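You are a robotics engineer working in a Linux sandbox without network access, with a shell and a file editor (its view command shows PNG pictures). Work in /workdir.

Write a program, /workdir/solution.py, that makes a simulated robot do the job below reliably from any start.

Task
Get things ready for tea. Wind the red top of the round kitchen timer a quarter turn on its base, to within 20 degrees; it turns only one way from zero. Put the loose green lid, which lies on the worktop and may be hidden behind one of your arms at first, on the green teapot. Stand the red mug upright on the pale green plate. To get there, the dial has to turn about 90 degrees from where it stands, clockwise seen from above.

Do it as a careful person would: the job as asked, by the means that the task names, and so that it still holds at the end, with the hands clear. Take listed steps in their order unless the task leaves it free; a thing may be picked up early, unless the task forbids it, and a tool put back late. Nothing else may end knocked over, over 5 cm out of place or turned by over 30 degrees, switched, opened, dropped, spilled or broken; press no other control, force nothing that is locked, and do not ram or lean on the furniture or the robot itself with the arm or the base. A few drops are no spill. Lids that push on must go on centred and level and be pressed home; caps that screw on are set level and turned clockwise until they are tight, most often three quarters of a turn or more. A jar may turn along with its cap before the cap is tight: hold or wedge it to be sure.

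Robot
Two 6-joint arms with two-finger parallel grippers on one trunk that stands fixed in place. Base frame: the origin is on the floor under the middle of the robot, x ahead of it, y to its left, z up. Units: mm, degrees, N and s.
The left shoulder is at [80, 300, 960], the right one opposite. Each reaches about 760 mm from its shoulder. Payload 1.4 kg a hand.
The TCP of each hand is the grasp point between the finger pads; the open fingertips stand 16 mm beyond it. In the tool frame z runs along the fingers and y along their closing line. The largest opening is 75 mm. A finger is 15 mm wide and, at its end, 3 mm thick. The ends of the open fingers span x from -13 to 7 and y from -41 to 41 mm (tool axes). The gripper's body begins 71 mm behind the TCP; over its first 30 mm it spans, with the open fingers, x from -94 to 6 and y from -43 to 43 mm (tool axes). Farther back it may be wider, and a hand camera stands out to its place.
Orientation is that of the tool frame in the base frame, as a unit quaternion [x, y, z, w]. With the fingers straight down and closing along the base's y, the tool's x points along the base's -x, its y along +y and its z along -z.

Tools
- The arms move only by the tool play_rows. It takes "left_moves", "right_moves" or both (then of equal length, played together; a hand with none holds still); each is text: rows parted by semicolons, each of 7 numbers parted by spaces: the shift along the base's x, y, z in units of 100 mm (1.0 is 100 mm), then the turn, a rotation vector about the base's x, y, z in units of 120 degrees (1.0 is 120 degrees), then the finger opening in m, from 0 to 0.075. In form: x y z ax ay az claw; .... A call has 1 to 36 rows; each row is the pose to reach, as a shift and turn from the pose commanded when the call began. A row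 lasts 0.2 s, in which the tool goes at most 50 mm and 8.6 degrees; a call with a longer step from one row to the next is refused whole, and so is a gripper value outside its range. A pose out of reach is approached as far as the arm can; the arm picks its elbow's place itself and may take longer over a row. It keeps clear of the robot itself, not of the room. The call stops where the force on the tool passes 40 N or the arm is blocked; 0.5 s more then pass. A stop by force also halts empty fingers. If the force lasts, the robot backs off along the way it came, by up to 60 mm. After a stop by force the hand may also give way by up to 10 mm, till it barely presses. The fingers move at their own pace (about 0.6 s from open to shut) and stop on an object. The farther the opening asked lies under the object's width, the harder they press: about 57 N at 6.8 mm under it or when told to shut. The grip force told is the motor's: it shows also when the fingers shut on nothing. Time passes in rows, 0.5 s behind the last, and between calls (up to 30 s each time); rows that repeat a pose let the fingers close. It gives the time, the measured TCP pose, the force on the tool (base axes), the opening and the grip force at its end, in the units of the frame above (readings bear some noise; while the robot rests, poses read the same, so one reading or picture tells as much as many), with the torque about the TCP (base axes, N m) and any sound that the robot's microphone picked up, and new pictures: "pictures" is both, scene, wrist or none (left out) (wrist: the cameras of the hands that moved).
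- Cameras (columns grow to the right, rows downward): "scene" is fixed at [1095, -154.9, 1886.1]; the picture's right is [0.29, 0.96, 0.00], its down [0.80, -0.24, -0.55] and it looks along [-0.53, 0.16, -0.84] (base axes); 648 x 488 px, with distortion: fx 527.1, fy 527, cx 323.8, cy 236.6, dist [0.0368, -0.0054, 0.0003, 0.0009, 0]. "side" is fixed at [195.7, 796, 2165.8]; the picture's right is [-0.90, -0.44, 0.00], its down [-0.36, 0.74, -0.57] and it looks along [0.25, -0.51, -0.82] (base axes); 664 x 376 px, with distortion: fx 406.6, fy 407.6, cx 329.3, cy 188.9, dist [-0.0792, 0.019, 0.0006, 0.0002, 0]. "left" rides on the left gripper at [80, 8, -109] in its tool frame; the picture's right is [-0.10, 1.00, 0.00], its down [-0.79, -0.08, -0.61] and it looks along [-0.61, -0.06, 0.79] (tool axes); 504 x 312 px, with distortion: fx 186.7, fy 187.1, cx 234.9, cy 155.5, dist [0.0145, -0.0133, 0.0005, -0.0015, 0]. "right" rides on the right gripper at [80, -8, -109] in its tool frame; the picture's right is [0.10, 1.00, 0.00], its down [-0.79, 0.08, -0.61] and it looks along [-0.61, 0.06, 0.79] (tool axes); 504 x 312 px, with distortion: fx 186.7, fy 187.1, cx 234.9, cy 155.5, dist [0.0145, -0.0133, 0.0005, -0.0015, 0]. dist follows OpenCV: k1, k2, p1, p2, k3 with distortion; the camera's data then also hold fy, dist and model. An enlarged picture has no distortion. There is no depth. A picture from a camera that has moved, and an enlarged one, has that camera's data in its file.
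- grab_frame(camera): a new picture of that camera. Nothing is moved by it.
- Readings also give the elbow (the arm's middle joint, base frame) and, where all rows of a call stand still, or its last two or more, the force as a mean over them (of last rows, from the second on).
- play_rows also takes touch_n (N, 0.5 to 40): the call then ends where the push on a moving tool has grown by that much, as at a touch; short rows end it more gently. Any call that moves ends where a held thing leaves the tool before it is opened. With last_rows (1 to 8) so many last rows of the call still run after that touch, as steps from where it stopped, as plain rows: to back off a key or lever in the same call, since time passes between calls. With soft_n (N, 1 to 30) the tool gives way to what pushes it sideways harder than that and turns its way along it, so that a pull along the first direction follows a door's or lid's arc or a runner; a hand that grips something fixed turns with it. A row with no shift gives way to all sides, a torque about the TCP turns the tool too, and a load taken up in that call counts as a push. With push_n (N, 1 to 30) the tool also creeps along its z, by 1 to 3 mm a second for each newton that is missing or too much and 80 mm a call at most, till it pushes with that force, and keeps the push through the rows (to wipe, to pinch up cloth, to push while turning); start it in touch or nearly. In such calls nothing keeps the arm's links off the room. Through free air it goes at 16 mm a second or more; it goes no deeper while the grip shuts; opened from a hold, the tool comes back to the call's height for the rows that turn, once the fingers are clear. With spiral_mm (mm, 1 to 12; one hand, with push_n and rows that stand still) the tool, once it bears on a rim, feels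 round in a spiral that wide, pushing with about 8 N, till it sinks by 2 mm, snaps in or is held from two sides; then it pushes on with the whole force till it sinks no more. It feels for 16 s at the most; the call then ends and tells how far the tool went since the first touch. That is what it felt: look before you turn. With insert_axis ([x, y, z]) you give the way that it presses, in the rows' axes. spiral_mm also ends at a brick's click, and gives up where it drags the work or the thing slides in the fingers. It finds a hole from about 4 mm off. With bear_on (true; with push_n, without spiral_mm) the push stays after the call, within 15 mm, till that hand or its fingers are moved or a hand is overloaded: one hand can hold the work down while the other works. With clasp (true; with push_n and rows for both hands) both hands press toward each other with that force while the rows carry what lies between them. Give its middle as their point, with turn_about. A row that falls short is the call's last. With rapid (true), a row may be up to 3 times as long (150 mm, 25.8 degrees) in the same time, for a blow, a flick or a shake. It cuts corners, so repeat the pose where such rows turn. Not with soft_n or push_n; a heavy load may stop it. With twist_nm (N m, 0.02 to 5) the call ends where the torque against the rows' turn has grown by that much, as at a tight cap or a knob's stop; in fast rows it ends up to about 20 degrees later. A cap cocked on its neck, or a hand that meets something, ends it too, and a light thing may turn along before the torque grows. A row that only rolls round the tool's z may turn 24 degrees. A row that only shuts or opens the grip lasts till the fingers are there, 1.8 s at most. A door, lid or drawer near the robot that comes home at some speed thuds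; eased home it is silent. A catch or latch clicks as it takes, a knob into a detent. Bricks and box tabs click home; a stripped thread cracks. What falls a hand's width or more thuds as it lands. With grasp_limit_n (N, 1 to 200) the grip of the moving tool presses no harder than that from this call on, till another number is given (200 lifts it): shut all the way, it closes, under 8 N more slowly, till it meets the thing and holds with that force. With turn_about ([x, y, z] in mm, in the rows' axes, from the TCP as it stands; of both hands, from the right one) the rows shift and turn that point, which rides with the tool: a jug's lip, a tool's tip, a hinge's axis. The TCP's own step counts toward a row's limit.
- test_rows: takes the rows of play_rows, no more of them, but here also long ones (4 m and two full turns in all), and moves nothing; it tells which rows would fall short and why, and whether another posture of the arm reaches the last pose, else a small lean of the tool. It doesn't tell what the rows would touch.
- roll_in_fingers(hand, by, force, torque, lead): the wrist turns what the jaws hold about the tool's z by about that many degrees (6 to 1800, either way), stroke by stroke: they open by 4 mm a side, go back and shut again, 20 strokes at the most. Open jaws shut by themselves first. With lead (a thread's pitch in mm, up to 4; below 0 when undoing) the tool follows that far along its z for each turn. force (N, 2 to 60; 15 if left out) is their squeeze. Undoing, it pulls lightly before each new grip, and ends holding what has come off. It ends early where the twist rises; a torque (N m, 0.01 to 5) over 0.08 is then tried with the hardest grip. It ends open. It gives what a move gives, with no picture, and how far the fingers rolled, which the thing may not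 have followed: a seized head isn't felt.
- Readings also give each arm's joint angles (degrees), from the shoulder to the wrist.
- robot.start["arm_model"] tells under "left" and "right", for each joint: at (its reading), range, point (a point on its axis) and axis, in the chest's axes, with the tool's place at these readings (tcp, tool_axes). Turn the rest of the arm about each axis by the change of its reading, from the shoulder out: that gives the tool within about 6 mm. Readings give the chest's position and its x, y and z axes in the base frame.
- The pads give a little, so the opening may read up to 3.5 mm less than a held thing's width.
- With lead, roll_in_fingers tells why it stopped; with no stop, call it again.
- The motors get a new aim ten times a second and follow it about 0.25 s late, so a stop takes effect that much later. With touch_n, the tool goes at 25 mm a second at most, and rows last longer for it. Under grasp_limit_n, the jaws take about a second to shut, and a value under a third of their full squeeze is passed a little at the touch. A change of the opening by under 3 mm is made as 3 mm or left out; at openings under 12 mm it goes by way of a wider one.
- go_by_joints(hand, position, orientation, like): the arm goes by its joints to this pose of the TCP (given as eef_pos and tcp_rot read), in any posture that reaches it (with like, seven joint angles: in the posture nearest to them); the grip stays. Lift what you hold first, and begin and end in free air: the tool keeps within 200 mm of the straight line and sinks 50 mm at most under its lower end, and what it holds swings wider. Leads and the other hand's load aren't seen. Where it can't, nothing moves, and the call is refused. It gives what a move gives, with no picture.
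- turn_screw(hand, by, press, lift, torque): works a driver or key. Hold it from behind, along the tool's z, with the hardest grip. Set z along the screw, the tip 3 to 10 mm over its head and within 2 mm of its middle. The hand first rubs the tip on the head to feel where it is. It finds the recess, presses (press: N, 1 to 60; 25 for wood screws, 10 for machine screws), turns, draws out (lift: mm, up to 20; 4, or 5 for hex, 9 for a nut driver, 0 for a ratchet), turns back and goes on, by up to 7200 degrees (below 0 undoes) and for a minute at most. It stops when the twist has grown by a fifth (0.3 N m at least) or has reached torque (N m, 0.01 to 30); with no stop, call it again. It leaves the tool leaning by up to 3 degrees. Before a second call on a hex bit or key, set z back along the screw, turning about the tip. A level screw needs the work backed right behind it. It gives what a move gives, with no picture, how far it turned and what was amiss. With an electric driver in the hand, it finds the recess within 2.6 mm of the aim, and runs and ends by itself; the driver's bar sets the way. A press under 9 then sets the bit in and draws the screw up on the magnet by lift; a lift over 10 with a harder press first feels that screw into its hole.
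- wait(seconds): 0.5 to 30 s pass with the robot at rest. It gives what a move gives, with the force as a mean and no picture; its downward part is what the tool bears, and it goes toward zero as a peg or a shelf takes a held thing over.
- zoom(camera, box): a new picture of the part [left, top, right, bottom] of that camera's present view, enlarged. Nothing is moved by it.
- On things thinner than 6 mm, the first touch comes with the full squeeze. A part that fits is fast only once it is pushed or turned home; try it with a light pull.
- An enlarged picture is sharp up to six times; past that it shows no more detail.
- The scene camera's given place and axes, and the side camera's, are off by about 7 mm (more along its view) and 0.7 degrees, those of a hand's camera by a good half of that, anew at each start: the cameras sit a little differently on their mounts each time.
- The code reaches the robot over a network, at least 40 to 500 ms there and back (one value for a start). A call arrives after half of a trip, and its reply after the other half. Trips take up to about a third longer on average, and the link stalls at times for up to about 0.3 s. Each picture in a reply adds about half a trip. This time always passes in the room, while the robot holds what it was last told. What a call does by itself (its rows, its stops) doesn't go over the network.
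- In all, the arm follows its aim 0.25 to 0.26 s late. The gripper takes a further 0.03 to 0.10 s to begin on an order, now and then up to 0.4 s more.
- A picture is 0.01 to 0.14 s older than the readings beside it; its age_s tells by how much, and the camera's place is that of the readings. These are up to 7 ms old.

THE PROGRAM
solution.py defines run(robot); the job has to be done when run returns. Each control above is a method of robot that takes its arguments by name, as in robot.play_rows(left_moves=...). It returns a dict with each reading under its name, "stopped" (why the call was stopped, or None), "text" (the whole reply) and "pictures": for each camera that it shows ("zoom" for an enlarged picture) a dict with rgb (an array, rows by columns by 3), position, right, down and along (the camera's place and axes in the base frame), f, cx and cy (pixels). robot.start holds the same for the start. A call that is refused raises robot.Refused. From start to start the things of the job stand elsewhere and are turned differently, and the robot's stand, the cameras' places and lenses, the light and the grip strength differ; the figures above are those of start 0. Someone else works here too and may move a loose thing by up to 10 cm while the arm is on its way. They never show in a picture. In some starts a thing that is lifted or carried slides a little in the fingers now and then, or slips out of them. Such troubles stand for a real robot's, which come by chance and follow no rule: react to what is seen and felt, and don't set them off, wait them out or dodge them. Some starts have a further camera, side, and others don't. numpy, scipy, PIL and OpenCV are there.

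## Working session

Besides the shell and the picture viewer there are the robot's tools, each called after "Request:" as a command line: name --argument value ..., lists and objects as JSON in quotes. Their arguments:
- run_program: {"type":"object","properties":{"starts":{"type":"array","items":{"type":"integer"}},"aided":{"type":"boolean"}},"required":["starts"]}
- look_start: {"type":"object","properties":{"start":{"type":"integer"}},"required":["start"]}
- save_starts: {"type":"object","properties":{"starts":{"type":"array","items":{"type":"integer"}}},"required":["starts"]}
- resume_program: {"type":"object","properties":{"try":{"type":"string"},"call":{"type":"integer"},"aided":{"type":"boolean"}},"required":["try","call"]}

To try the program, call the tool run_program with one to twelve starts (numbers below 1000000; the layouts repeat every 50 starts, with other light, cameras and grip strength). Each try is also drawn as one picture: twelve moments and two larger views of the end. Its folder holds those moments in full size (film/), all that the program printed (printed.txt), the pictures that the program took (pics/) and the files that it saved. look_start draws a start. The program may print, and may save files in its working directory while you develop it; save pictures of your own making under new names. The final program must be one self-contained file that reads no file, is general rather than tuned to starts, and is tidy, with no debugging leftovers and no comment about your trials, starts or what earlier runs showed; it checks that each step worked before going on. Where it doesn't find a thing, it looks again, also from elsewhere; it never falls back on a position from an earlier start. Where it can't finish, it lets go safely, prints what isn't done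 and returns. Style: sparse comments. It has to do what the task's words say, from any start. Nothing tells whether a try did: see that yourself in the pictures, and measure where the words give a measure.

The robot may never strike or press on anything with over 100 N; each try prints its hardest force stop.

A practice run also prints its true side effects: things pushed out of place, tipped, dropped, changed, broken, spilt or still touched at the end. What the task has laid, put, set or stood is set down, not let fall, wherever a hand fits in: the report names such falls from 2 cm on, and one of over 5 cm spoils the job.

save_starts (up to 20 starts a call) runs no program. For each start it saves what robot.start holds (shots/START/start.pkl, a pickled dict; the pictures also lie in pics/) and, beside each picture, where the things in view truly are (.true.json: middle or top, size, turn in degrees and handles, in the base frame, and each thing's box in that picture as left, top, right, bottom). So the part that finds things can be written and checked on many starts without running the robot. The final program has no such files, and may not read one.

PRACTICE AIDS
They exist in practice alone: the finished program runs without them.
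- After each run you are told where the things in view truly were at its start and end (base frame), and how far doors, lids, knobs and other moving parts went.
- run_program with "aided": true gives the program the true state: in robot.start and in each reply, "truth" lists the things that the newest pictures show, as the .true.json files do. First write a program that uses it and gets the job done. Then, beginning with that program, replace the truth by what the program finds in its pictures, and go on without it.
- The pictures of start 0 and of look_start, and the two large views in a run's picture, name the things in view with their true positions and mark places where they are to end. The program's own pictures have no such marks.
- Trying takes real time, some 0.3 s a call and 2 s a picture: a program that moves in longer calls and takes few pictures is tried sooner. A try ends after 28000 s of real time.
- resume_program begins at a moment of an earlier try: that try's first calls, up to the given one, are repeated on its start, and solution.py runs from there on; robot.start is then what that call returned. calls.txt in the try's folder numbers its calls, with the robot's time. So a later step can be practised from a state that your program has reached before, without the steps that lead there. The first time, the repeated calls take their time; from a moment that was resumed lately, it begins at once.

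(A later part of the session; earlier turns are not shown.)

```bash
cd /workdir && cat src/c_vision.py
```

```text
class View:
    """A picture with its camera, which may be set right by a turn and a shift."""

    def __init__(self, pic, shift=0.0, rot=UPRIGHT):
        self.rgb = np.asarray(pic["rgb"], np.float32)
        self.eye = rot @ np.asarray(pic["position"], float) + shift
        self.axes = np.array([pic["right"], pic["down"], pic["along"]], float) @ rot.T
        self.f = np.array([pic["f"], pic.get("fy", pic["f"])], float)
        self.centre = np.array([pic["cx"], pic["cy"]], float)
        self.dist = np.asarray(pic.get("dist", np.zeros(5)), float)
        self.size = np.array(self.rgb.shape[1::-1])
        self.clear = np.ones(self.rgb.shape[:2], np.uint8)
        log = np.log(cv2.GaussianBlur(self.rgb, (0, 0), 0.8) + 12.0)
        self.tones = np.dstack([log[..., 0] - log[..., 1], log[..., 2] - log[..., 1], 0.5 * log.mean(2)])

    def project(self, points):
        d = (points - self.eye) @ self.axes.T
        depth = np.maximum(d[..., 2], 1.0)
        x, y = np.clip(d[..., 0] / depth, -2, 2), np.clip(d[..., 1] / depth, -2, 2)
        k1, k2, p1, p2, k3 = self.dist
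        r2 = x * x + y * y
        k = 1 + r2 * (k1 + r2 * (k2 + r2 * k3))
        xy = [x * k + 2 * p1 * x * y + p2 * (r2 + 2 * x * x), y * k + p1 * (r2 + 2 * y * y) + 2 * p2 * x * y]
        return np.stack(xy, -1) * self.f + self.centre

    def scale(self, point):
        return self.f[0] / max((point - self.eye) @ self.axes[2], 1.0)

    def hide(self, points, margin):
        """Leave out what lies behind these points' hull, and margin mm around it."""
        hull = cv2.convexHull(np.round(self.project(points)).astype(np.int32))
        cv2.fillConvexPoly(self.clear, hull, 0)
        cv2.polylines(self.clear, [hull], True, 0, int(np.clip(2 * margin * self.scale(points.mean(0)), 1, 100)))

    def holds(self, px):
        at = np.clip(px, 0, self.size - 1).astype(int)
        return np.all((px >= 1) & (px <= self.size - 2), -1) & (self.clear[at[..., 1], at[..., 0]] > 0)

    def sample(self, px, image=None):
        image, px = self.tones if image is None else image, px.astype(np.float32)
        return cv2.remap(image, px[..., 0], px[..., 1], cv2.INTER_LINEAR, borderMode=cv2.BORDER_REPLICATE)


def likeness(tones, colour):
    red, blue, light = tones[..., 0], tones[..., 1], tones[..., 2]
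    if colour == "red":
        return ramp(red + 0.8 * blue, 0.08, 0.3)
    if colour == "green":
        return ramp(-red - 0.35 * blue, 0.08, 0.22)
    if colour == "pale":
        return np.minimum(ramp(-red - 0.7 * blue, 0.08, 0.17), ramp(-red, -0.1, 0.0)) * ramp(light, 2.1, 2.3)
    return ramp(-light, -2.35, -2.05)


def beyond(inner, outer, colour):
    """Whether the outer tones lie off the thing: of another colour, or in a dark hollow of a green one."""
    hollow = ramp(inner[..., 2] - outer[..., 2], 0.2, 0.4) if colour == "green" else 0.0
    return np.maximum(1.0 - likeness(outer, colour), hollow)


def edges(view, px, normals, span, colour):
    """Offset and strength of the best edge within span pixels along each normal."""
    step = max(span / 12.0, 0.5)
    reach, width = int(np.ceil(span / step)), max(int(round(max(span / 4.0, 1.5) / step)), 2)
    offsets = np.arange(-reach - 2 * width, reach + 2 * width + 1) * step
    line = view.sample(px[:, None] + normals[:, None] * offsets[:, None])
    total = np.concatenate([np.zeros_like(line[:, :1]), np.cumsum(line, 1)], 1)
    i = np.arange(2 * reach + 1) + 2 * width
    inner, outer = (total[:, i] - total[:, i - width]) / width, (total[:, i + width + 1] - total[:, i + 1]) / width
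    deep = (total[:, i] - total[:, i - 2 * width]) / (2 * width)
    far = (total[:, i + 2 * width + 1] - total[:, i + width + 1]) / width
    gate = (0.25 + 0.75 * likeness(deep, colour)) * (0.4 + 0.6 * beyond(deep, far, colour))
    strength = np.linalg.norm(inner - outer, axis=2) * gate
    score = strength * (1.0 - 0.4 * (offsets[i] / span) ** 2)
    best = score.argmax(1)
    close = offsets[i][best, None] + np.linspace(-1, 1, 9) * max(2.5, 1.5 * step)
    rgb = view.sample(px[:, None] + normals[:, None] * close[..., None], view.rgb)
    slope = np.maximum((np.diff(rgb, axis=1) * (rgb[:, -1:] - rgb[:, :1])).sum(2), 1e-3) ** 2
    return (slope * (close[:, 1:] + close[:, :-1])).sum(1) / (2 * slope.sum(1)), strength[np.arange(len(px)), best]


class Fit:
    def __init__(self, pos, rot, support=0.0):
        self.pos, self.rot, self.support, self.score = pos, rot, support, 0.0

    def worth(self):
        return self.support * (0.3 + self.score)


def fit_outline(view, shape, pos, rot, slack, spans=(6, 4, 3, 2, 1.5, 1.5)):
    """Move the thing onto its edges. slack: how far x, y, z (mm) and the two tilts (deg) may be off."""
    middle, change = pos + rot @ shape.middle, np.zeros(5)
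    prior = np.diag(1.0 / np.square(slack))

    def pose(v):
        tilted = turn([v[3], v[4], 0.0]) @ rot
        return middle + v[:3] - tilted @ shape.middle, tilted

    def place(points, v):
        p, r = pose(v)
        return points @ r.T + p

    for span_mm in spans:
        points, normals = shape.outline(view, *pose(change))
        px = view.project(place(points, change))
        seen = view.holds(px)
        if seen.sum() < 12:
            return Fit(pos, rot)
        scale = view.scale(middle + change[:3])
        span = max(span_mm * scale, 2.5 * shape.blur * scale, 2.5)
        found, strength = edges(view, px[seen], normals[seen], span, shape.colour)
        jac = np.stack([((view.project(place(points, change + 0.1 * e)) - px) * normals).sum(1)[seen] / 0.1
                        for e in np.eye(5)], 1)
        step, noise = np.zeros(5), max(0.5 * span, 1.2 * scale)
        for tolerance in (1.0, 0.6, 0.4, 0.3):
            miss = found - jac @ step
            weight = ramp(strength, 0.02, 0.12) / (1 + (miss / (tolerance * span)) ** 2) ** 2 / noise ** 2
            info = (jac.T * weight) @ jac + prior
            step = np.linalg.solve(info, jac.T @ (weight * found) - prior @ change)
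        change += step
    good = (np.abs(found - jac @ step) < max(shape.blur * scale, 1.2)) & (strength > 0.04)
    return Fit(*pose(change), good.sum() / max(seen.sum(), 0.5 * len(seen)))


def scan(view, shape, places, rot=UPRIGHT):
    """How well the thing's colour ends at its outline, for each of some neighbouring places."""
    here = places.mean(0)
    points, normals = shape.outline(view, here, rot, 44)
    out = normals @ view.axes[:2] @ rot
    near, far = max(0.05 * shape.radius, 1.2 / view.scale(here)), max(0.22 * shape.radius, 2.5 / view.scale(here))
    solid = ~shape.in_mouth(rot.T @ (view.eye - here), points - far * out)
    total = count = 0.0
    for width in (near, far):
        inner, outer = (view.project(places[:, None] + (points + s * width * out)[solid] @ rot.T) for s in (-1, 1))
        seen = view.holds(inner) & view.holds(outer)
        inner, outer = view.sample(inner), view.sample(outer)
        total = total + (likeness(inner, shape.colour) * beyond(inner, outer, shape.colour) * seen).sum(1)
        count = count + seen.sum(1)
    return total / np.maximum(count, 0.8 * solid.sum())


def likely_places(view, shape, low, high):
    """Up to three places on the worktop between two corners where the thing may stand, with their scores."""
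    step, places, scores = max(5.0, shape.radius / 9), [], []
    xs, ys = (np.array_split(np.arange(a, b, step), np.ceil((b - a) / 130)) for a, b in zip(low, high))
    for x, y in itertools.product(xs, ys):
        tile = np.stack(np.meshgrid(x, y, [WORKTOP]), -1).reshape(-1, 3)
        tile = tile[view.holds(view.project(tile + shape.middle))]
        if len(tile):
            places.append(tile)
            scores.append(scan(view, shape, tile))
    if not places:
        return []
    places, scores, peaks = np.vstack(places), np.concatenate(scores), []
    while len(peaks) < 3 and scores.max() > 0.2:
        peaks.append((places[scores.argmax()], scores.max()))
        scores = np.where(flat(places - peaks[-1][0]) < shape.radius, 0.0, scores)
    return peaks


def places_round(view, pos, aside, up, deep):
    """A grid of places about pos: across the view, up and down, and along the view."""
    ahead, step = unit((pos - view.eye) * [1, 1, 0]), 3.0 if aside < 60 else 5.0
    ranges = [np.arange(-int(r / s), int(r / s) + 1) * s for r, s in ((aside, step), (up, step), (deep, 2 * step))]
    return pos + np.stack(np.meshgrid(*ranges), -1).reshape(-1, 3) @ np.array([np.cross(UP, ahead), UP, ahead])


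def locate(view, shape, pos, rot, window, tilt):
    """The best fit within a window (aside, up, deep, mm) about pos, tilted by some tilt degrees at most.

    A fit close to the expected pose is preferred.
    """
    best = fit_outline(view, shape, pos, rot, [4, 4, 4, tilt / 2, tilt / 2], (3.5, 2.5, 2, 1.5, 1.5))
    best.score = scan(view, shape, best.pos[None], best.rot)[0]
    if best.support > 0.85:
        return best
    places = places_round(view, pos, *window)
    score, to_beat = scan(view, shape, places, rot), 1.2 * best.worth()
    for _ in range(3):
        k = score.argmax()
        if score[k] < 0.12 or best.support > 0.85:
            break
        fit = fit_outline(view, shape, places[k], rot, [15, 15, 15, tilt, tilt],
                          np.r_[0.16 * shape.radius, 0.12 * shape.radius, 0.08 * shape.radius, 3, 2, 1.5, 1.5])
        fit.score = scan(view, shape, fit.pos[None], fit.rot)[0]
        if fit.worth() > to_beat:
            best, to_beat = fit, fit.worth()
        score = np.where(np.linalg.norm(places - places[k], axis=1) < 12, 0.0, score)
    return best


def read_handle(view, shape, fit):
    """For every fifth degree of bearing, how much the picture speaks for the handle pointing there."""
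    line = shape.handle[:, :1] * heading(np.arange(0.0, 360, 5))[:, None] + shape.handle[:, 1:] * UP
    px = view.project(line @ fit.rot.T + fit.pos)
    body = cv2.convexHull(view.project(shape.points @ fit.rot.T + fit.pos).astype(np.float32))
    off = np.array([[cv2.pointPolygonTest(body, tuple(u), True) for u in row] for row in px]) < -2 * view.scale(fit.pos)
    return ((likeness(view.sample(px), shape.colour) - 0.4) * (off & view.holds(px))).mean(1)


def unroll(view, fit, heights):
    """The timer's side at these heights and every degree of bearing, and how well each degree shows."""
    out = heading(np.arange(360.0))
    points = (31.0 * out + heights[:, None, None] * UP) @ fit.rot.T + fit.pos
    px = view.project(points)
    facing = (unit((view.eye - points[0]) * [1, 1, 0]) * out).sum(1)
    return view.sample(px), ramp(facing, 0.25, 0.6) * view.holds(px).all(0)


def printed_scale():
    """The numbers and long ticks on the dial, by height and degree. The 30 is lost in the label's seam."""
    scale = np.zeros((20, 360), np.float32)
    scale[15:, ::30] = 0.7
    for minutes in (0, 10, 20, 40, 50):
        ink = cv2.putText(np.zeros((100, 200), np.uint8), str(minutes), (10, 80), cv2.FONT_HERSHEY_SIMPLEX, 2.5, 255, 7)
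        x, y, w, h = cv2.boundingRect(ink)
        half = 4 * len(str(minutes))
        number = cv2.resize(ink[y:y + h, x:x + w], (2 * half - 1, 12), interpolation=cv2.INTER_AREA)
        scale[2:14, 6 * minutes + np.arange(1 - half, half)] = number / 255
    return scale


def read_dial(view, fit):
    """For each bearing, how well the picture agrees with the dial's zero pointing there."""
    def smooth(band):
        return cv2.GaussianBlur(np.tile(band, 3), (0, 0), 1.0)[:, 360:720]

    tones, shows = unroll(view, fit, 50.2 - 0.5 * np.arange(20))
    light = tones[..., 2]
    paper = cv2.medianBlur(np.tile(cv2.dilate(np.percentile(light, 80, axis=0)[None].astype(np.float32), np.ones((1, 7))), 3), 5)
    ink = smooth(np.maximum(paper[:, 360:720] - light, 0.0))[2:]
    ink -= (ink * shows).sum(1, keepdims=True) / (shows.sum() + 1e-6)
    scale = smooth(printed_scale())[2:]
    scales = np.stack([np.roll(scale, k, 1) for k in range(360)])
    scales -= (scales * shows).sum(2, keepdims=True) / (shows.sum() + 1e-6)
    spread = np.sqrt((scales ** 2 * shows).sum((1, 2)) * (ink ** 2 * shows).sum())
    return (scales * ink * shows).sum((1, 2)) / (spread + 1e-6)


def read_mark(view, fit):
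    """For each bearing, how much a thin red line stands out on the base."""
    tones, shows = unroll(view, fit, np.linspace(24.0, 30.0, 7))
    red = np.median(tones[..., 0] + 0.5 * tones[..., 1], axis=0)
    beside = np.maximum(np.roll(red, 6), np.roll(red, -6))
    return (red - beside) * (shows > 0.3)


class Camera:
    def __init__(self, robot, name):
        self.robot, self.name, self.first = robot, name, robot.start["pictures"][name]

    def view(self, pic):
        return View(pic)

    def whole(self):
        return self.view(self.robot.grab_frame(camera=self.name)["pictures"][self.name])

    def close_up(self, points, margin):
        """An enlarged view of these points and margin mm around them."""
        lens = self.view(self.first)
        px, margin = lens.project(points), margin * lens.scale(points.mean(0))
        low = np.clip(px.min(0) - margin, 0, lens.size - 40)
        high = np.clip(px.max(0) + margin, low + 40, lens.size)
        return self.view(self.robot.zoom(camera=self.name, box=[int(v) for v in (*low, *high)])["pictures"]["zoom"])


class HandCamera(Camera):
    """Its views are placed by the hand's true pose, and leave out the fingers."""

    def __init__(self, arm):
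        super().__init__(arm.robot, arm.side)
        self.arm, self.first_reading, self.mount = arm, arm.reading, np.zeros(3)

    def view(self, pic, fingers=False):
        (read_pos, read_rot), (pos, rot) = self.first_reading if pic is self.first else self.arm.reading, self.arm.pose()
        view = View(pic, pos + rot @ (self.mount - read_rot.T @ read_pos), rot @ read_rot.T)
        finger = np.vstack([Fingers.edge, [(5, 65, -57), (-90, 37.5, -68)]]) + [0, (self.arm.width - OPEN) / 2, 0]
        for side in () if fingers else (1, -1):
            view.hide(finger * [1, side, 1] @ rot.T + pos, 2.5)
        return view

    def lens(self):
        """The camera's place and axes in the tool frame."""
        view, (pos, rot) = self.view(self.first), self.arm.pose()
        return (view.eye - pos) @ rot, view.axes @ rot

    def calibrate(self):
        """Find from the open fingers how the camera sits on its mount."""
        pic = self.robot.zoom(camera=self.name, box=[150, 110, 325, 215])["pictures"]["zoom"]
        pos, rot = self.arm.pose()
        fit = locate(self.view(pic, fingers=True), Fingers(), pos, rot, (9, 9, 12), 0.01)
        if fit.support > 0.75:
            self.mount += (pos - fit.pos) @ rot
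        return fit.support > 0.75
```

```bash
cd /workdir && cat src/d_arm.py
```

```text
JOINTS = [0, 1, 3, 4, 5, 6]
STIFFNESS = np.radians([80.0, 80.0, 80.0, 10.0, 10.0, 10.0])  # N m per degree
FRICTION_LAG = np.array([0.15, 0.7, 0.5, 0.45, 0.27, 0.2])
# A fading to and fro of the joints that hardly moves the tool and leaves them in the middle of their friction.
WIGGLE = np.outer([3.0, -2.6, 2.2, -1.9, 1.6, -1.3, 1.05, -0.8, 0.55, 0.0], [0.15, 0.7, -1.2, 0.55, 0.25, 0.25])
AS_READ = np.zeros(9)
OPEN = 75.0


def hand_rot(yaw, pitch):
    """Fingers toward yaw, raised by pitch from straight down, closing on a level line."""
    yaw, pitch = np.broadcast_arrays(np.asarray(yaw, float), np.asarray(pitch, float))
    return turn(yaw[..., None] * UP) @ turn(pitch[..., None] * [0, -1, 0]) @ np.diag([-1.0, 1.0, -1.0])


def hand_points(opening, tips=True):
    """Points on the fingers, the body and the camera, in the tool frame."""
    half = opening / 2
    tip = [(7, half + 3, 16), (-13, half + 3, 16), (6, half + 9, -8), (-35, half + 6, -8)]
    finger = [(6, half + 18, -32), (-58, half + 8, -32), (5, half + 27, -57), (-90, half + 10, -68)]
    body = [(x, y, z) for x in (8, -44, -94) for y in (15, 43) for z in (-72, -101)] + [(-8, 20, -140), (-44, 38, -140)]
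    camera = [(x, 22, z) for x in (66, 96) for z in (-94, -128)] + [(30, 15, -105), (50, 15, -110)]
    points = np.array(tip * tips + finger + body + camera, float)
    return np.vstack([points, points * [1, -1, 1]])


class Arm:
    """One arm, moved by its joint angles.

    Its true pose is the read one with offsets (six joint angles and a shift), learnt from what
    its camera sees. Its aims lead the wanted angles by the friction's lag and the load's give.
    """

    def __init__(self, robot, side):
        self.robot, self.side = robot, side
        model, chest = robot.start["arm_model"][side], np.array(robot.start["chest position"])
        axes = np.array(robot.start["chest axes"]).T
        self.at, self.limits = np.array(model["at"])[JOINTS], np.array(model["range"])[JOINTS]
        self.points = np.array(model["point"])[JOINTS] @ axes.T + chest
        self.axes = unit(np.array(model["axis"])[JOINTS] @ axes.T)
        self.tcp = axes @ model["tcp"] + chest
        self.tool = Rotation.from_matrix(axes @ np.array(model["tool_axes"]).T).as_matrix()
        self.offsets, self.doubt = np.zeros(9), np.diag(np.square([0.5, 1, 0.7, 1, 1, 2.4, 10, 10, 3]))
        self.opening, self.load = OPEN, 0.0
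        self.read(robot.start)
        self.aim, self.last_look, self.camera = self.q, self.q, HandCamera(self)

    def read(self, reply):
        self.reading = (np.array(reply[self.side + "_eef_pos"], float),
                        Rotation.from_quat(reply[self.side + "_tcp_rot"]).as_matrix())
        self.width, self.clock = reply[self.side + "_gripper_width"], reply["clock"]
        self.q = self.solve(*self.reading, np.array(reply[self.side + "_joint angles"])[JOINTS], AS_READ)[0][0]

    def forward(self, q, offsets=None):
        """Tool positions, orientations and Jacobians (joint by motion) for rows of joint angles."""
        offsets = self.offsets if offsets is None else offsets
        q = np.atleast_2d(q) + offsets[:6]
        rot, shift, points, axes = np.tile(UPRIGHT, (len(q), 1, 1)), offsets[6:], [], []
        for j in range(6):
            points.append(rot @ self.points[j] + shift)
            axes.append(rot @ self.axes[j])
            rot = rot @ turn(np.outer(q[:, j] - self.at[j], self.axes[j]))
            shift = points[-1] - rot @ self.points[j]
        pos, points, axes = rot @ self.tcp + shift, np.stack(points, 1), np.stack(axes, 1)
        return pos, rot @ self.tool, np.concatenate([np.cross(axes, pos[:, None] - points), axes], 2)

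    def pose(self):
        pos, rot, _ = self.forward(self.q)
        return pos[0], rot[0]

    def solve(self, pos, rot, seed=None, offsets=None):
        """Joint angles for rows of poses, and how far each stays from the joints' limits."""
        pos, rot = np.reshape(pos, (-1, 3)), np.reshape(rot, (-1, 3, 3))
        q = np.tile([0.0, 30.0, 90.0, 20.0, 90.0, 0.0] if seed is None else seed, (max(len(pos), len(rot)), 1))
        if seed is None:
            q[:, 0] = bearing(self.tcp - self.points[0]) + self.at[0] - bearing(pos - self.points[0])
        weights = np.array([1, 1, 1, 200, 200, 200.0])
        for _ in range(20):
            p, r, jac = self.forward(q, offsets)
            error = np.hstack([pos - p, np.radians(turn_of(rot @ r.swapaxes(1, 2)))]) * weights
            if np.abs(error).max() < 0.02:
                break
            jac = jac * weights
            step = np.degrees(np.linalg.solve(jac @ jac.swapaxes(1, 2) + 25 * np.eye(6), jac @ error[..., None]))[..., 0]
            q = q + step * np.minimum(1.0, 25.0 / (np.abs(step).max(1, keepdims=True) + 1e-9))
        return q, np.where(np.abs(error).max(1) < 0.5, self.margin(q), -90.0)

    def margin(self, q):
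        return np.minimum(q - self.limits[:, 0], self.limits[:, 1] - q).min(-1)

    def reach(self, pos, rot):
        """Joint angles for poses, and the degrees they leave to the limits and a stretched elbow."""
        q, margin = self.solve(pos, rot)
        return q, np.minimum(margin, 0.5 * (q[:, 2] - 12.0))

    def learn(self, seen, up, place):
        """Set the offsets so that a point seen comes to its place and the direction seen as up is up.

        Returns how far sideways the point lies off its place, where that is more than the arm can be wrong by.
        """
        moved = min(np.abs(self.q - self.last_look).max(), 40.0)
        self.last_look = self.q
        self.doubt += np.diag(np.square([0.1 + 0.006 * moved] * 6 + [1.5 + 0.12 * moved] * 2 + [1.5 + 0.04 * moved]))
        (pos,), _, (jac,) = self.forward(self.q)
        effect = np.block([[np.radians(jac[:, :3] + np.cross(jac[:, 3:], seen - pos)).T, np.eye(3)],
                           [np.cross(jac[:, 3:], up).T[:2], np.zeros((2, 3))]])
        miss = np.r_[place - seen, -np.degrees(up[:2])]
        spread = effect @ self.doubt @ effect.T + np.diag(np.square([0.5, 0.5, 0.5, 1.0, 1.0]))
        if flat(miss) > 5 + 2.5 * np.sqrt(spread[:2, :2].trace() / 2):
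            return (seen - place) * [1, 1, 0]
        gain = self.doubt @ effect.T @ np.linalg.inv(spread)
        self.offsets = self.offsets + gain @ miss
        self.doubt -= gain @ effect @ self.doubt
        return None

    def give(self, q, down, twist=0.0):
        """How far the joints' aims must lead for the tool to press down (N) and twist (N m)."""
        jac = self.forward(q)[2]
        return (-np.reshape(down, (-1, 1)) * jac[..., 2] / 1000 + np.reshape(twist, (-1, 1)) * jac[..., 5]) / STIFFNESS

    def line(self, pos, rot, step=25.0):
        """Joint rows for a straight move that sets out and arrives gently."""
        p, r = self.pose()
        swing = turn_of(rot @ r.T)
        share = ease(max(np.linalg.norm(pos - p) / step, np.linalg.norm(swing) / 6.0))
        q, margin = self.solve(p + share * (pos - p), turn(share * swing) @ r, self.q)
        if margin.min() < 0:
            raise Trouble("a pose is out of reach")
        return q

    def sweep(self, start, end, step=42.0):
        """Joint rows for a move by the joints."""
        p, r, _ = self.forward(start + np.linspace(0, 1, 9)[:, None] * (end - start))
        shift = np.linalg.norm(np.diff(p, axis=0), axis=1).max()
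        swing = np.linalg.norm(turn_of(r[1:] @ r[:-1].swapaxes(1, 2)), axis=1).max()
        return start + ease(8 * max(shift, 6.0 * swing) / step) * (end - start)

    def go(self, pos, rot, step=25.0):
        self.play(self.line(pos, rot, step))

    def settle(self, pos, rot, step=25.0):
        """Come to rest right at a pose in free air. A sag that is left is taken as load."""
        for _ in range(3):
            self.play(self.line(pos, rot, step), wiggle=True)
            miss = pos - self.pose()[0]
            if np.linalg.norm(miss) < 2.2:
                return
            if miss[2] < -10 and not self.load:
                raise Trouble(f"the {self.side} hand has come down on something")
            lift = np.radians(self.give(self.q, -1.0)[0]) @ self.forward(self.q)[2][0, :, 2]
            self.load += 0.7 * miss[2] / lift if self.load else 0.0

    def rise(self, height, step=15.0):
        """Straight up, and toward the shoulder only as far as the reach demands."""
        pos, rot = self.pose()
        goals = pos + height * UP - np.outer(np.arange(0, 60, 4), heading(bearing(pos - self.points[0])))
        self.go(goals[np.argmax(self.reach(goals, rot)[1] > 0)], rot, step)

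    def grip(self, opening, **options):
        self.opening = opening
        self.send(self.aim, **options)

    def play(self, path, lead=0.0, wiggle=False):
        """Follow rows of joint angles."""
        aims = path + FRICTION_LAG * np.clip(np.diff(np.vstack([self.q, path]), axis=0) / 0.1, -1, 1) + lead
        aims = np.vstack([aims, path[-1] + WIGGLE]) if wiggle else aims
        self.send(aims + self.give(aims, -self.load))

    def send(self, aims, **options):
        aims = np.clip(np.vstack([self.aim, aims]), self.limits[:, 0] + 0.5, self.limits[:, 1] - 0.5)
        p, r, _ = self.forward(aims, AS_READ)
        parts = np.ceil(np.maximum(np.linalg.norm(np.diff(p, axis=0), axis=1) / 48.0,
                                   np.linalg.norm(turn_of(r[1:] @ r[:-1].swapaxes(1, 2)), axis=1) / 8.2) + 1e-9)
        aims = np.vstack([np.linspace(a, b, int(n) + 1)[1:] for a, b, n in zip(aims, aims[1:], parts)])
        for first in range(0, len(aims), 36):
            p, r, _ = self.forward(np.vstack([self.aim, aims[first:first + 36]]), AS_READ)
            rows = np.c_[(p[1:] - p[0]) / 100, turn_of(r[1:] @ r[0].T) / 120, np.full(len(p) - 1, self.opening / 1000)]
            text = ";".join(" ".join(f"{v:.6f}" for v in row) for row in rows)
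            reply = self.robot.play_rows(**{self.side + "_moves": text}, **options)
            self.read(reply)
            self.aim = aims[first:first + 36][-1]
            if reply["stopped"] or any("out of reach" in key for key in reply):
                self.aim = self.q
                raise Trouble(f"the {self.side} arm stopped: {reply['stopped'] or 'out of reach'}")

    def take_up(self, q):
        """Go to these joint angles by the robot's own means, after which the aim is known exactly."""
        (pos,), (rot,), _ = self.forward(q, AS_READ)
        self.read(self.robot.go_by_joints(hand=self.side, position=pos.tolist(), like=np.insert(q, 2, 0.0).tolist(),
                                          orientation=Rotation.from_matrix(rot).as_quat().tolist()))
        self.aim = q
```

```bash
cd /workdir && cat src/e_plan.py
```

```text
# Upright cylinders that enclose each thing: offset toward its handle, radius and top.
BULK = {
    "timer": [(0, 32, 62)],
    "lid": [(0, 43, 20), (0, 11, 40)],
    "pot": [(0, 70, 103), (0, 48, 119)] + [(s * x, r, z) for s in (1, -1) for x, r, z in
                                           ((80, 20, 102), (100, 16, 104), (119, 12, 121))],
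    "mug": [(0, 39, 95), (50, 9, 88), (68, 9, 82)],
    "plate": [(0, 100, 20)],
}
Cargo = namedtuple("Cargo", "base seat play opening squeeze widths weight sides pitches best_pitch above lifted bulk")
CARGO = {
    "lid": Cargo(base="pot", seat=109.0, play=5.0, opening=44.0, squeeze=30, widths=(8, 23), weight=0.8, sides=(0,),
                 pitches=np.arange(36.0, 61, 2), best_pitch=44, above=32.0, lifted=LIFTED_LID, bulk=ring(43, 0, 12)),
    "mug": Cargo(base="plate", seat=9.0, play=20.0, opening=44.0, squeeze=45, widths=(1.5, 14), weight=3.0, sides=(1, -1),
                 pitches=np.arange(24.0, 61, 3), best_pitch=28, above=42.0, lifted=SHAPES["mug"],
                 bulk=np.vstack([ring(39, 0, 12), ring(70, 20, 16)])),
}
LONGEST_STROKE = 55.0
OVER_SEAT = 25.0


class Thing:
    """Where a thing is, and where the scene camera last saw it."""

    def __init__(self, pos):
        self.pos, self.seen, self.handle = pos, pos, np.zeros(72)

    @property
    def yaw(self):
        return 5.0 * np.argmax(self.handle + 0.5 * (np.roll(self.handle, 1) + np.roll(self.handle, -1)))

    @property
    def on_worktop(self):
        return self.pos[2] == WORKTOP


def obstacles(things, without=None):
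    rows = [(0.0, 0.0, 0.0, 0.0)]
    for name, thing in things.items():
        for offset, radius, top in BULK[name] if name != without else ():
            rows.append((*(thing.pos + offset * heading(thing.yaw))[:2], radius, thing.pos[2] + top))
    return np.array(rows)


def placed(pos, rot, points):
    return points @ np.reshape(rot, (-1, 3, 3)).swapaxes(1, 2) + np.reshape(pos, (-1, 1, 3))


def clearance(pos, rot, points, cylinders):
    """The least gap from points that ride with the tool to the cylinders and the worktop, for rows of poses."""
    at = placed(pos, rot, points)
    aside = np.linalg.norm(at[:, :, None, :2] - cylinders[:, :2], axis=-1) - cylinders[:, 2]
    above = at[:, :, None, 2] - cylinders[:, 3]
    gap = np.where((aside > 0) & (above > 0), np.hypot(aside, above), np.maximum(aside, above)).min((1, 2))
    return np.minimum(gap, at[..., 2].min(1) - WORKTOP)


def shortfall(value, wanted, least):
    """A cost that begins where value falls under wanted, and forbids less than least."""
    return np.where(value < least, np.inf, (np.maximum(wanted - value, 0.0) / (wanted - least)) ** 2)


def grid(*axes):
    return [axis.ravel() for axis in np.meshgrid(*axes, indexing="ij")]


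def yaws_at(arm, place, spread):
    return bearing(place - arm.points[0]) + np.arange(spread, -spread - 1, -5.0)


def grip_offset(name, yaw, pitch, side=0):
    """From a thing's foot to the TCP that holds the dial, the lid's knob, or the mug's rim on the given side."""
    sin, cos = np.sin(np.radians(pitch))[..., None], np.cos(np.radians(pitch))[..., None]
    if name == "timer":
        return (44.0 + 7.0 / sin) * UP
    if name == "lid":
        return 36.2 * UP - hand_rot(yaw, pitch) @ [-0.5, 0.0, 5.0]
    depth = np.minimum((22.0 * cos - 7.0) / sin, 13.0)
    ahead = ((depth * sin + 7.0) / cos - 13.5) / 2
    return 35.3 * heading(yaw + 90.0 * side) + (95.0 - depth) * UP + ahead * heading(yaw)


def pose_cost(arm, pos, rot, above, points, cylinders):
    margin = np.minimum(arm.reach(pos, rot)[1], arm.reach(pos + above * UP, rot)[1] + 1)
    return shortfall(margin, 8, 1.5) + 3 * shortfall(clearance(pos, rot, points, cylinders), 24, 6)


def plan_stroke(arms, things, wanted):
    """Arm, pitch, first yaw and size of the best clockwise stroke on the dial."""
    place, best, pitches = things["timer"].pos, (np.inf, None), np.arange(34.0, 61, 3)
    for arm in arms:
        yaws = yaws_at(arm, place, 90)
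        pitch, yaw = grid(pitches, yaws)
        pos, rot = place + grip_offset("timer", yaw, pitch), hand_rot(yaw, pitch)
        q = arm.reach(pos, rot)[0]
        cost = pose_cost(arm, pos, rot, 36.0, hand_points(OPEN), obstacles(things, "timer"))
        cost += shortfall(arm.margin(q + arm.give(q, np.full(len(q), 10.0))), 6, 2) + ((pitch - 46) / 20) ** 2
        for strokes in range(int(np.ceil(wanted / LONGEST_STROKE)), 8):
            windows = sliding_window_view(cost.reshape(len(pitches), -1), int(np.ceil(wanted / strokes / 5)) + 1, axis=1)
            total = windows.max(2) + 0.3 * windows.mean(2) + 0.5 * strokes
            i, j = np.unravel_index(total.argmin(), total.shape)
            if total[i, j] < best[0]:
                best = (total[i, j], (arm, pitches[i], yaws[j], wanted / strokes))
    if best[1] is None:
        raise Trouble("no hand can get at the timer")
    return best[1]


def seat_of(name, things):
    return things[CARGO[name].base].pos + CARGO[name].seat * UP


def put_pose(seat, yaw, tip, grasp):
    """The tool's pose that brings a thing held at grasp (its foot and its up in the tool frame) onto its seat.

    The thing is level, or has its far side raised by tip where the arm reaches no farther.
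    """
    foot, up = grasp
    across = unit(np.cross(up, [0.0, 0.0, 1.0]))
    rot = turn(np.multiply.outer(yaw, UP)) @ turn(np.multiply.outer(tip, [0, -1, 0])) @ [np.cross(across, up), across, up]
    return seat + 0.7 * np.multiply.outer(tip, UP) - rot @ foot, rot


def put_costs(arm, things, name, grasp, seat):
    """Yaws and tips for setting a held thing on a seat, and what each costs."""
    yaw, tip = grid(yaws_at(arm, seat, 60), np.arange(0.0, 10, 3))
    cost = pose_cost(arm, *put_pose(seat, yaw, tip, grasp), OVER_SEAT, hand_points(CARGO[name].opening, False),
                     obstacles(things, name))
    return yaw, tip, cost + (wrap(yaw - bearing(seat - arm.points[0])) / 70) ** 2 + tip / 4


def plan_take(arms, things, name):
    """Arm, pitch, yaw and side of the best grasp from which the thing can be set on its seat."""
    thing, cargo, best = things[name], CARGO[name], (np.inf, None)
    for arm, side in itertools.product(arms, cargo.sides):
        pitch, yaw = grid(cargo.pitches, yaws_at(arm, thing.pos, 75))
        offset, rot = grip_offset(name, yaw, pitch, side), hand_rot(yaw, pitch)
        cost = pose_cost(arm, thing.pos + offset, rot, cargo.above, hand_points(cargo.opening, name == "mug"),
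                         obstacles(things, name))
        cost += (wrap(yaw - bearing(thing.pos - arm.points[0])) / 70) ** 2 + ((pitch - cargo.best_pitch) / 14) ** 2
        if name == "mug":
            cost += 2 * shortfall(np.abs(wrap(yaw + 90 * side - thing.yaw)), 100, 50)
        cheapest = [np.where(pitch == p, cost, np.inf).argmin() for p in cargo.pitches]
        for k in sorted(cheapest, key=cost.__getitem__):
            if cost[k] < best[0]:
                grasp = -offset[k] @ rot[k], rot[k][2]
                total = cost[k] + put_costs(arm, things, name, grasp, seat_of(name, things))[2].min()
                if total < best[0]:
                    best = (total, (arm, pitch[k], yaw[k], side))
    if best[1] is None:
        raise Trouble(f"no hand can take the {name} to its place")
    return best[1]


def plan_put(arm, things, name, grasp, seat):
    yaw, tip, cost = put_costs(arm, things, name, grasp, seat)
    if np.isinf(cost.min()):
        raise Trouble(f"the {name} can't be set on its place as it is held")
    return yaw[cost.argmin()], tip[cost.argmin()]


def plan_vantage(arm, things, name, pos, rot):
    """Joint angles of a roomy pose that shows a thing, with a free line from there to the given pose."""
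    yaw, points, cylinders = bearing(rot[:, 2]), hand_points(arm.opening), obstacles(things)
    up, back, dip = grid(np.arange(0.0, 131, 10), np.arange(0.0, 136, 15), [0, 8, 16])
    ways = [(pos + share * (np.outer(up, UP) - np.outer(back, heading(yaw))),
             turn(np.outer(share * dip, heading(yaw + 90))) @ rot) for share in (1.0, 0.75, 0.5, 0.25, 0.0)]
    gaps = [clearance(p, r, points, cylinders) for p, r in ways]
    q, margin = arm.reach(*ways[0])
    eye, axes = arm.camera.lens()
    seen = ((things[name].pos + SHAPES[name].points[::6] - ways[0][0][:, None]) @ ways[0][1] - eye) @ axes.T
    hidden = ramp(np.abs(seen[..., 1]) / np.maximum(seen[..., 2], 1.0), 0.62, 0.9).mean(1)
    cost = shortfall(margin, 5, 0.5) + 3 * shortfall(gaps[0], 42, 15) + 4 * hidden
    cost += 2 * shortfall(np.min(gaps, 0) - np.minimum(gaps[-1], 20.0), 0, -6)
    cost += (up / 130) ** 2 + (back / 130) ** 2 + (dip / 25) ** 2
    if np.isinf(cost.min()):
        raise Trouble(f"there is no room to look at the {name}")
    return q[cost.argmin()]


def plan_route(arm, goal, points, cylinders, room, step):
    """Joint rows to the goal by the lowest way that keeps so much room."""
    def raised(q, level):
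        steps = np.minimum(q + np.outer(np.arange(35.0), [0, -1, 0, 1, 0, 0]), np.maximum(q, arm.limits[:, 1] - 4))
        high = placed(*arm.forward(steps)[:2], points)[..., 2].min(1) >= level
        return steps[high.argmax() if high.any() else -1]

    for level in np.arange(WORKTOP + 20, WORKTOP + 230, 10):
        way = [arm.q, raised(arm.q, level), raised(goal, level), goal]
        if clearance(*arm.forward(np.linspace(way[1], way[2], 25))[:2], points, cylinders).min() >= room:
            break
    return np.vstack([arm.sweep(a, b, step) for a, b in zip(way, way[1:]) if np.abs(a - b).max() > 0.01] + [goal])
```

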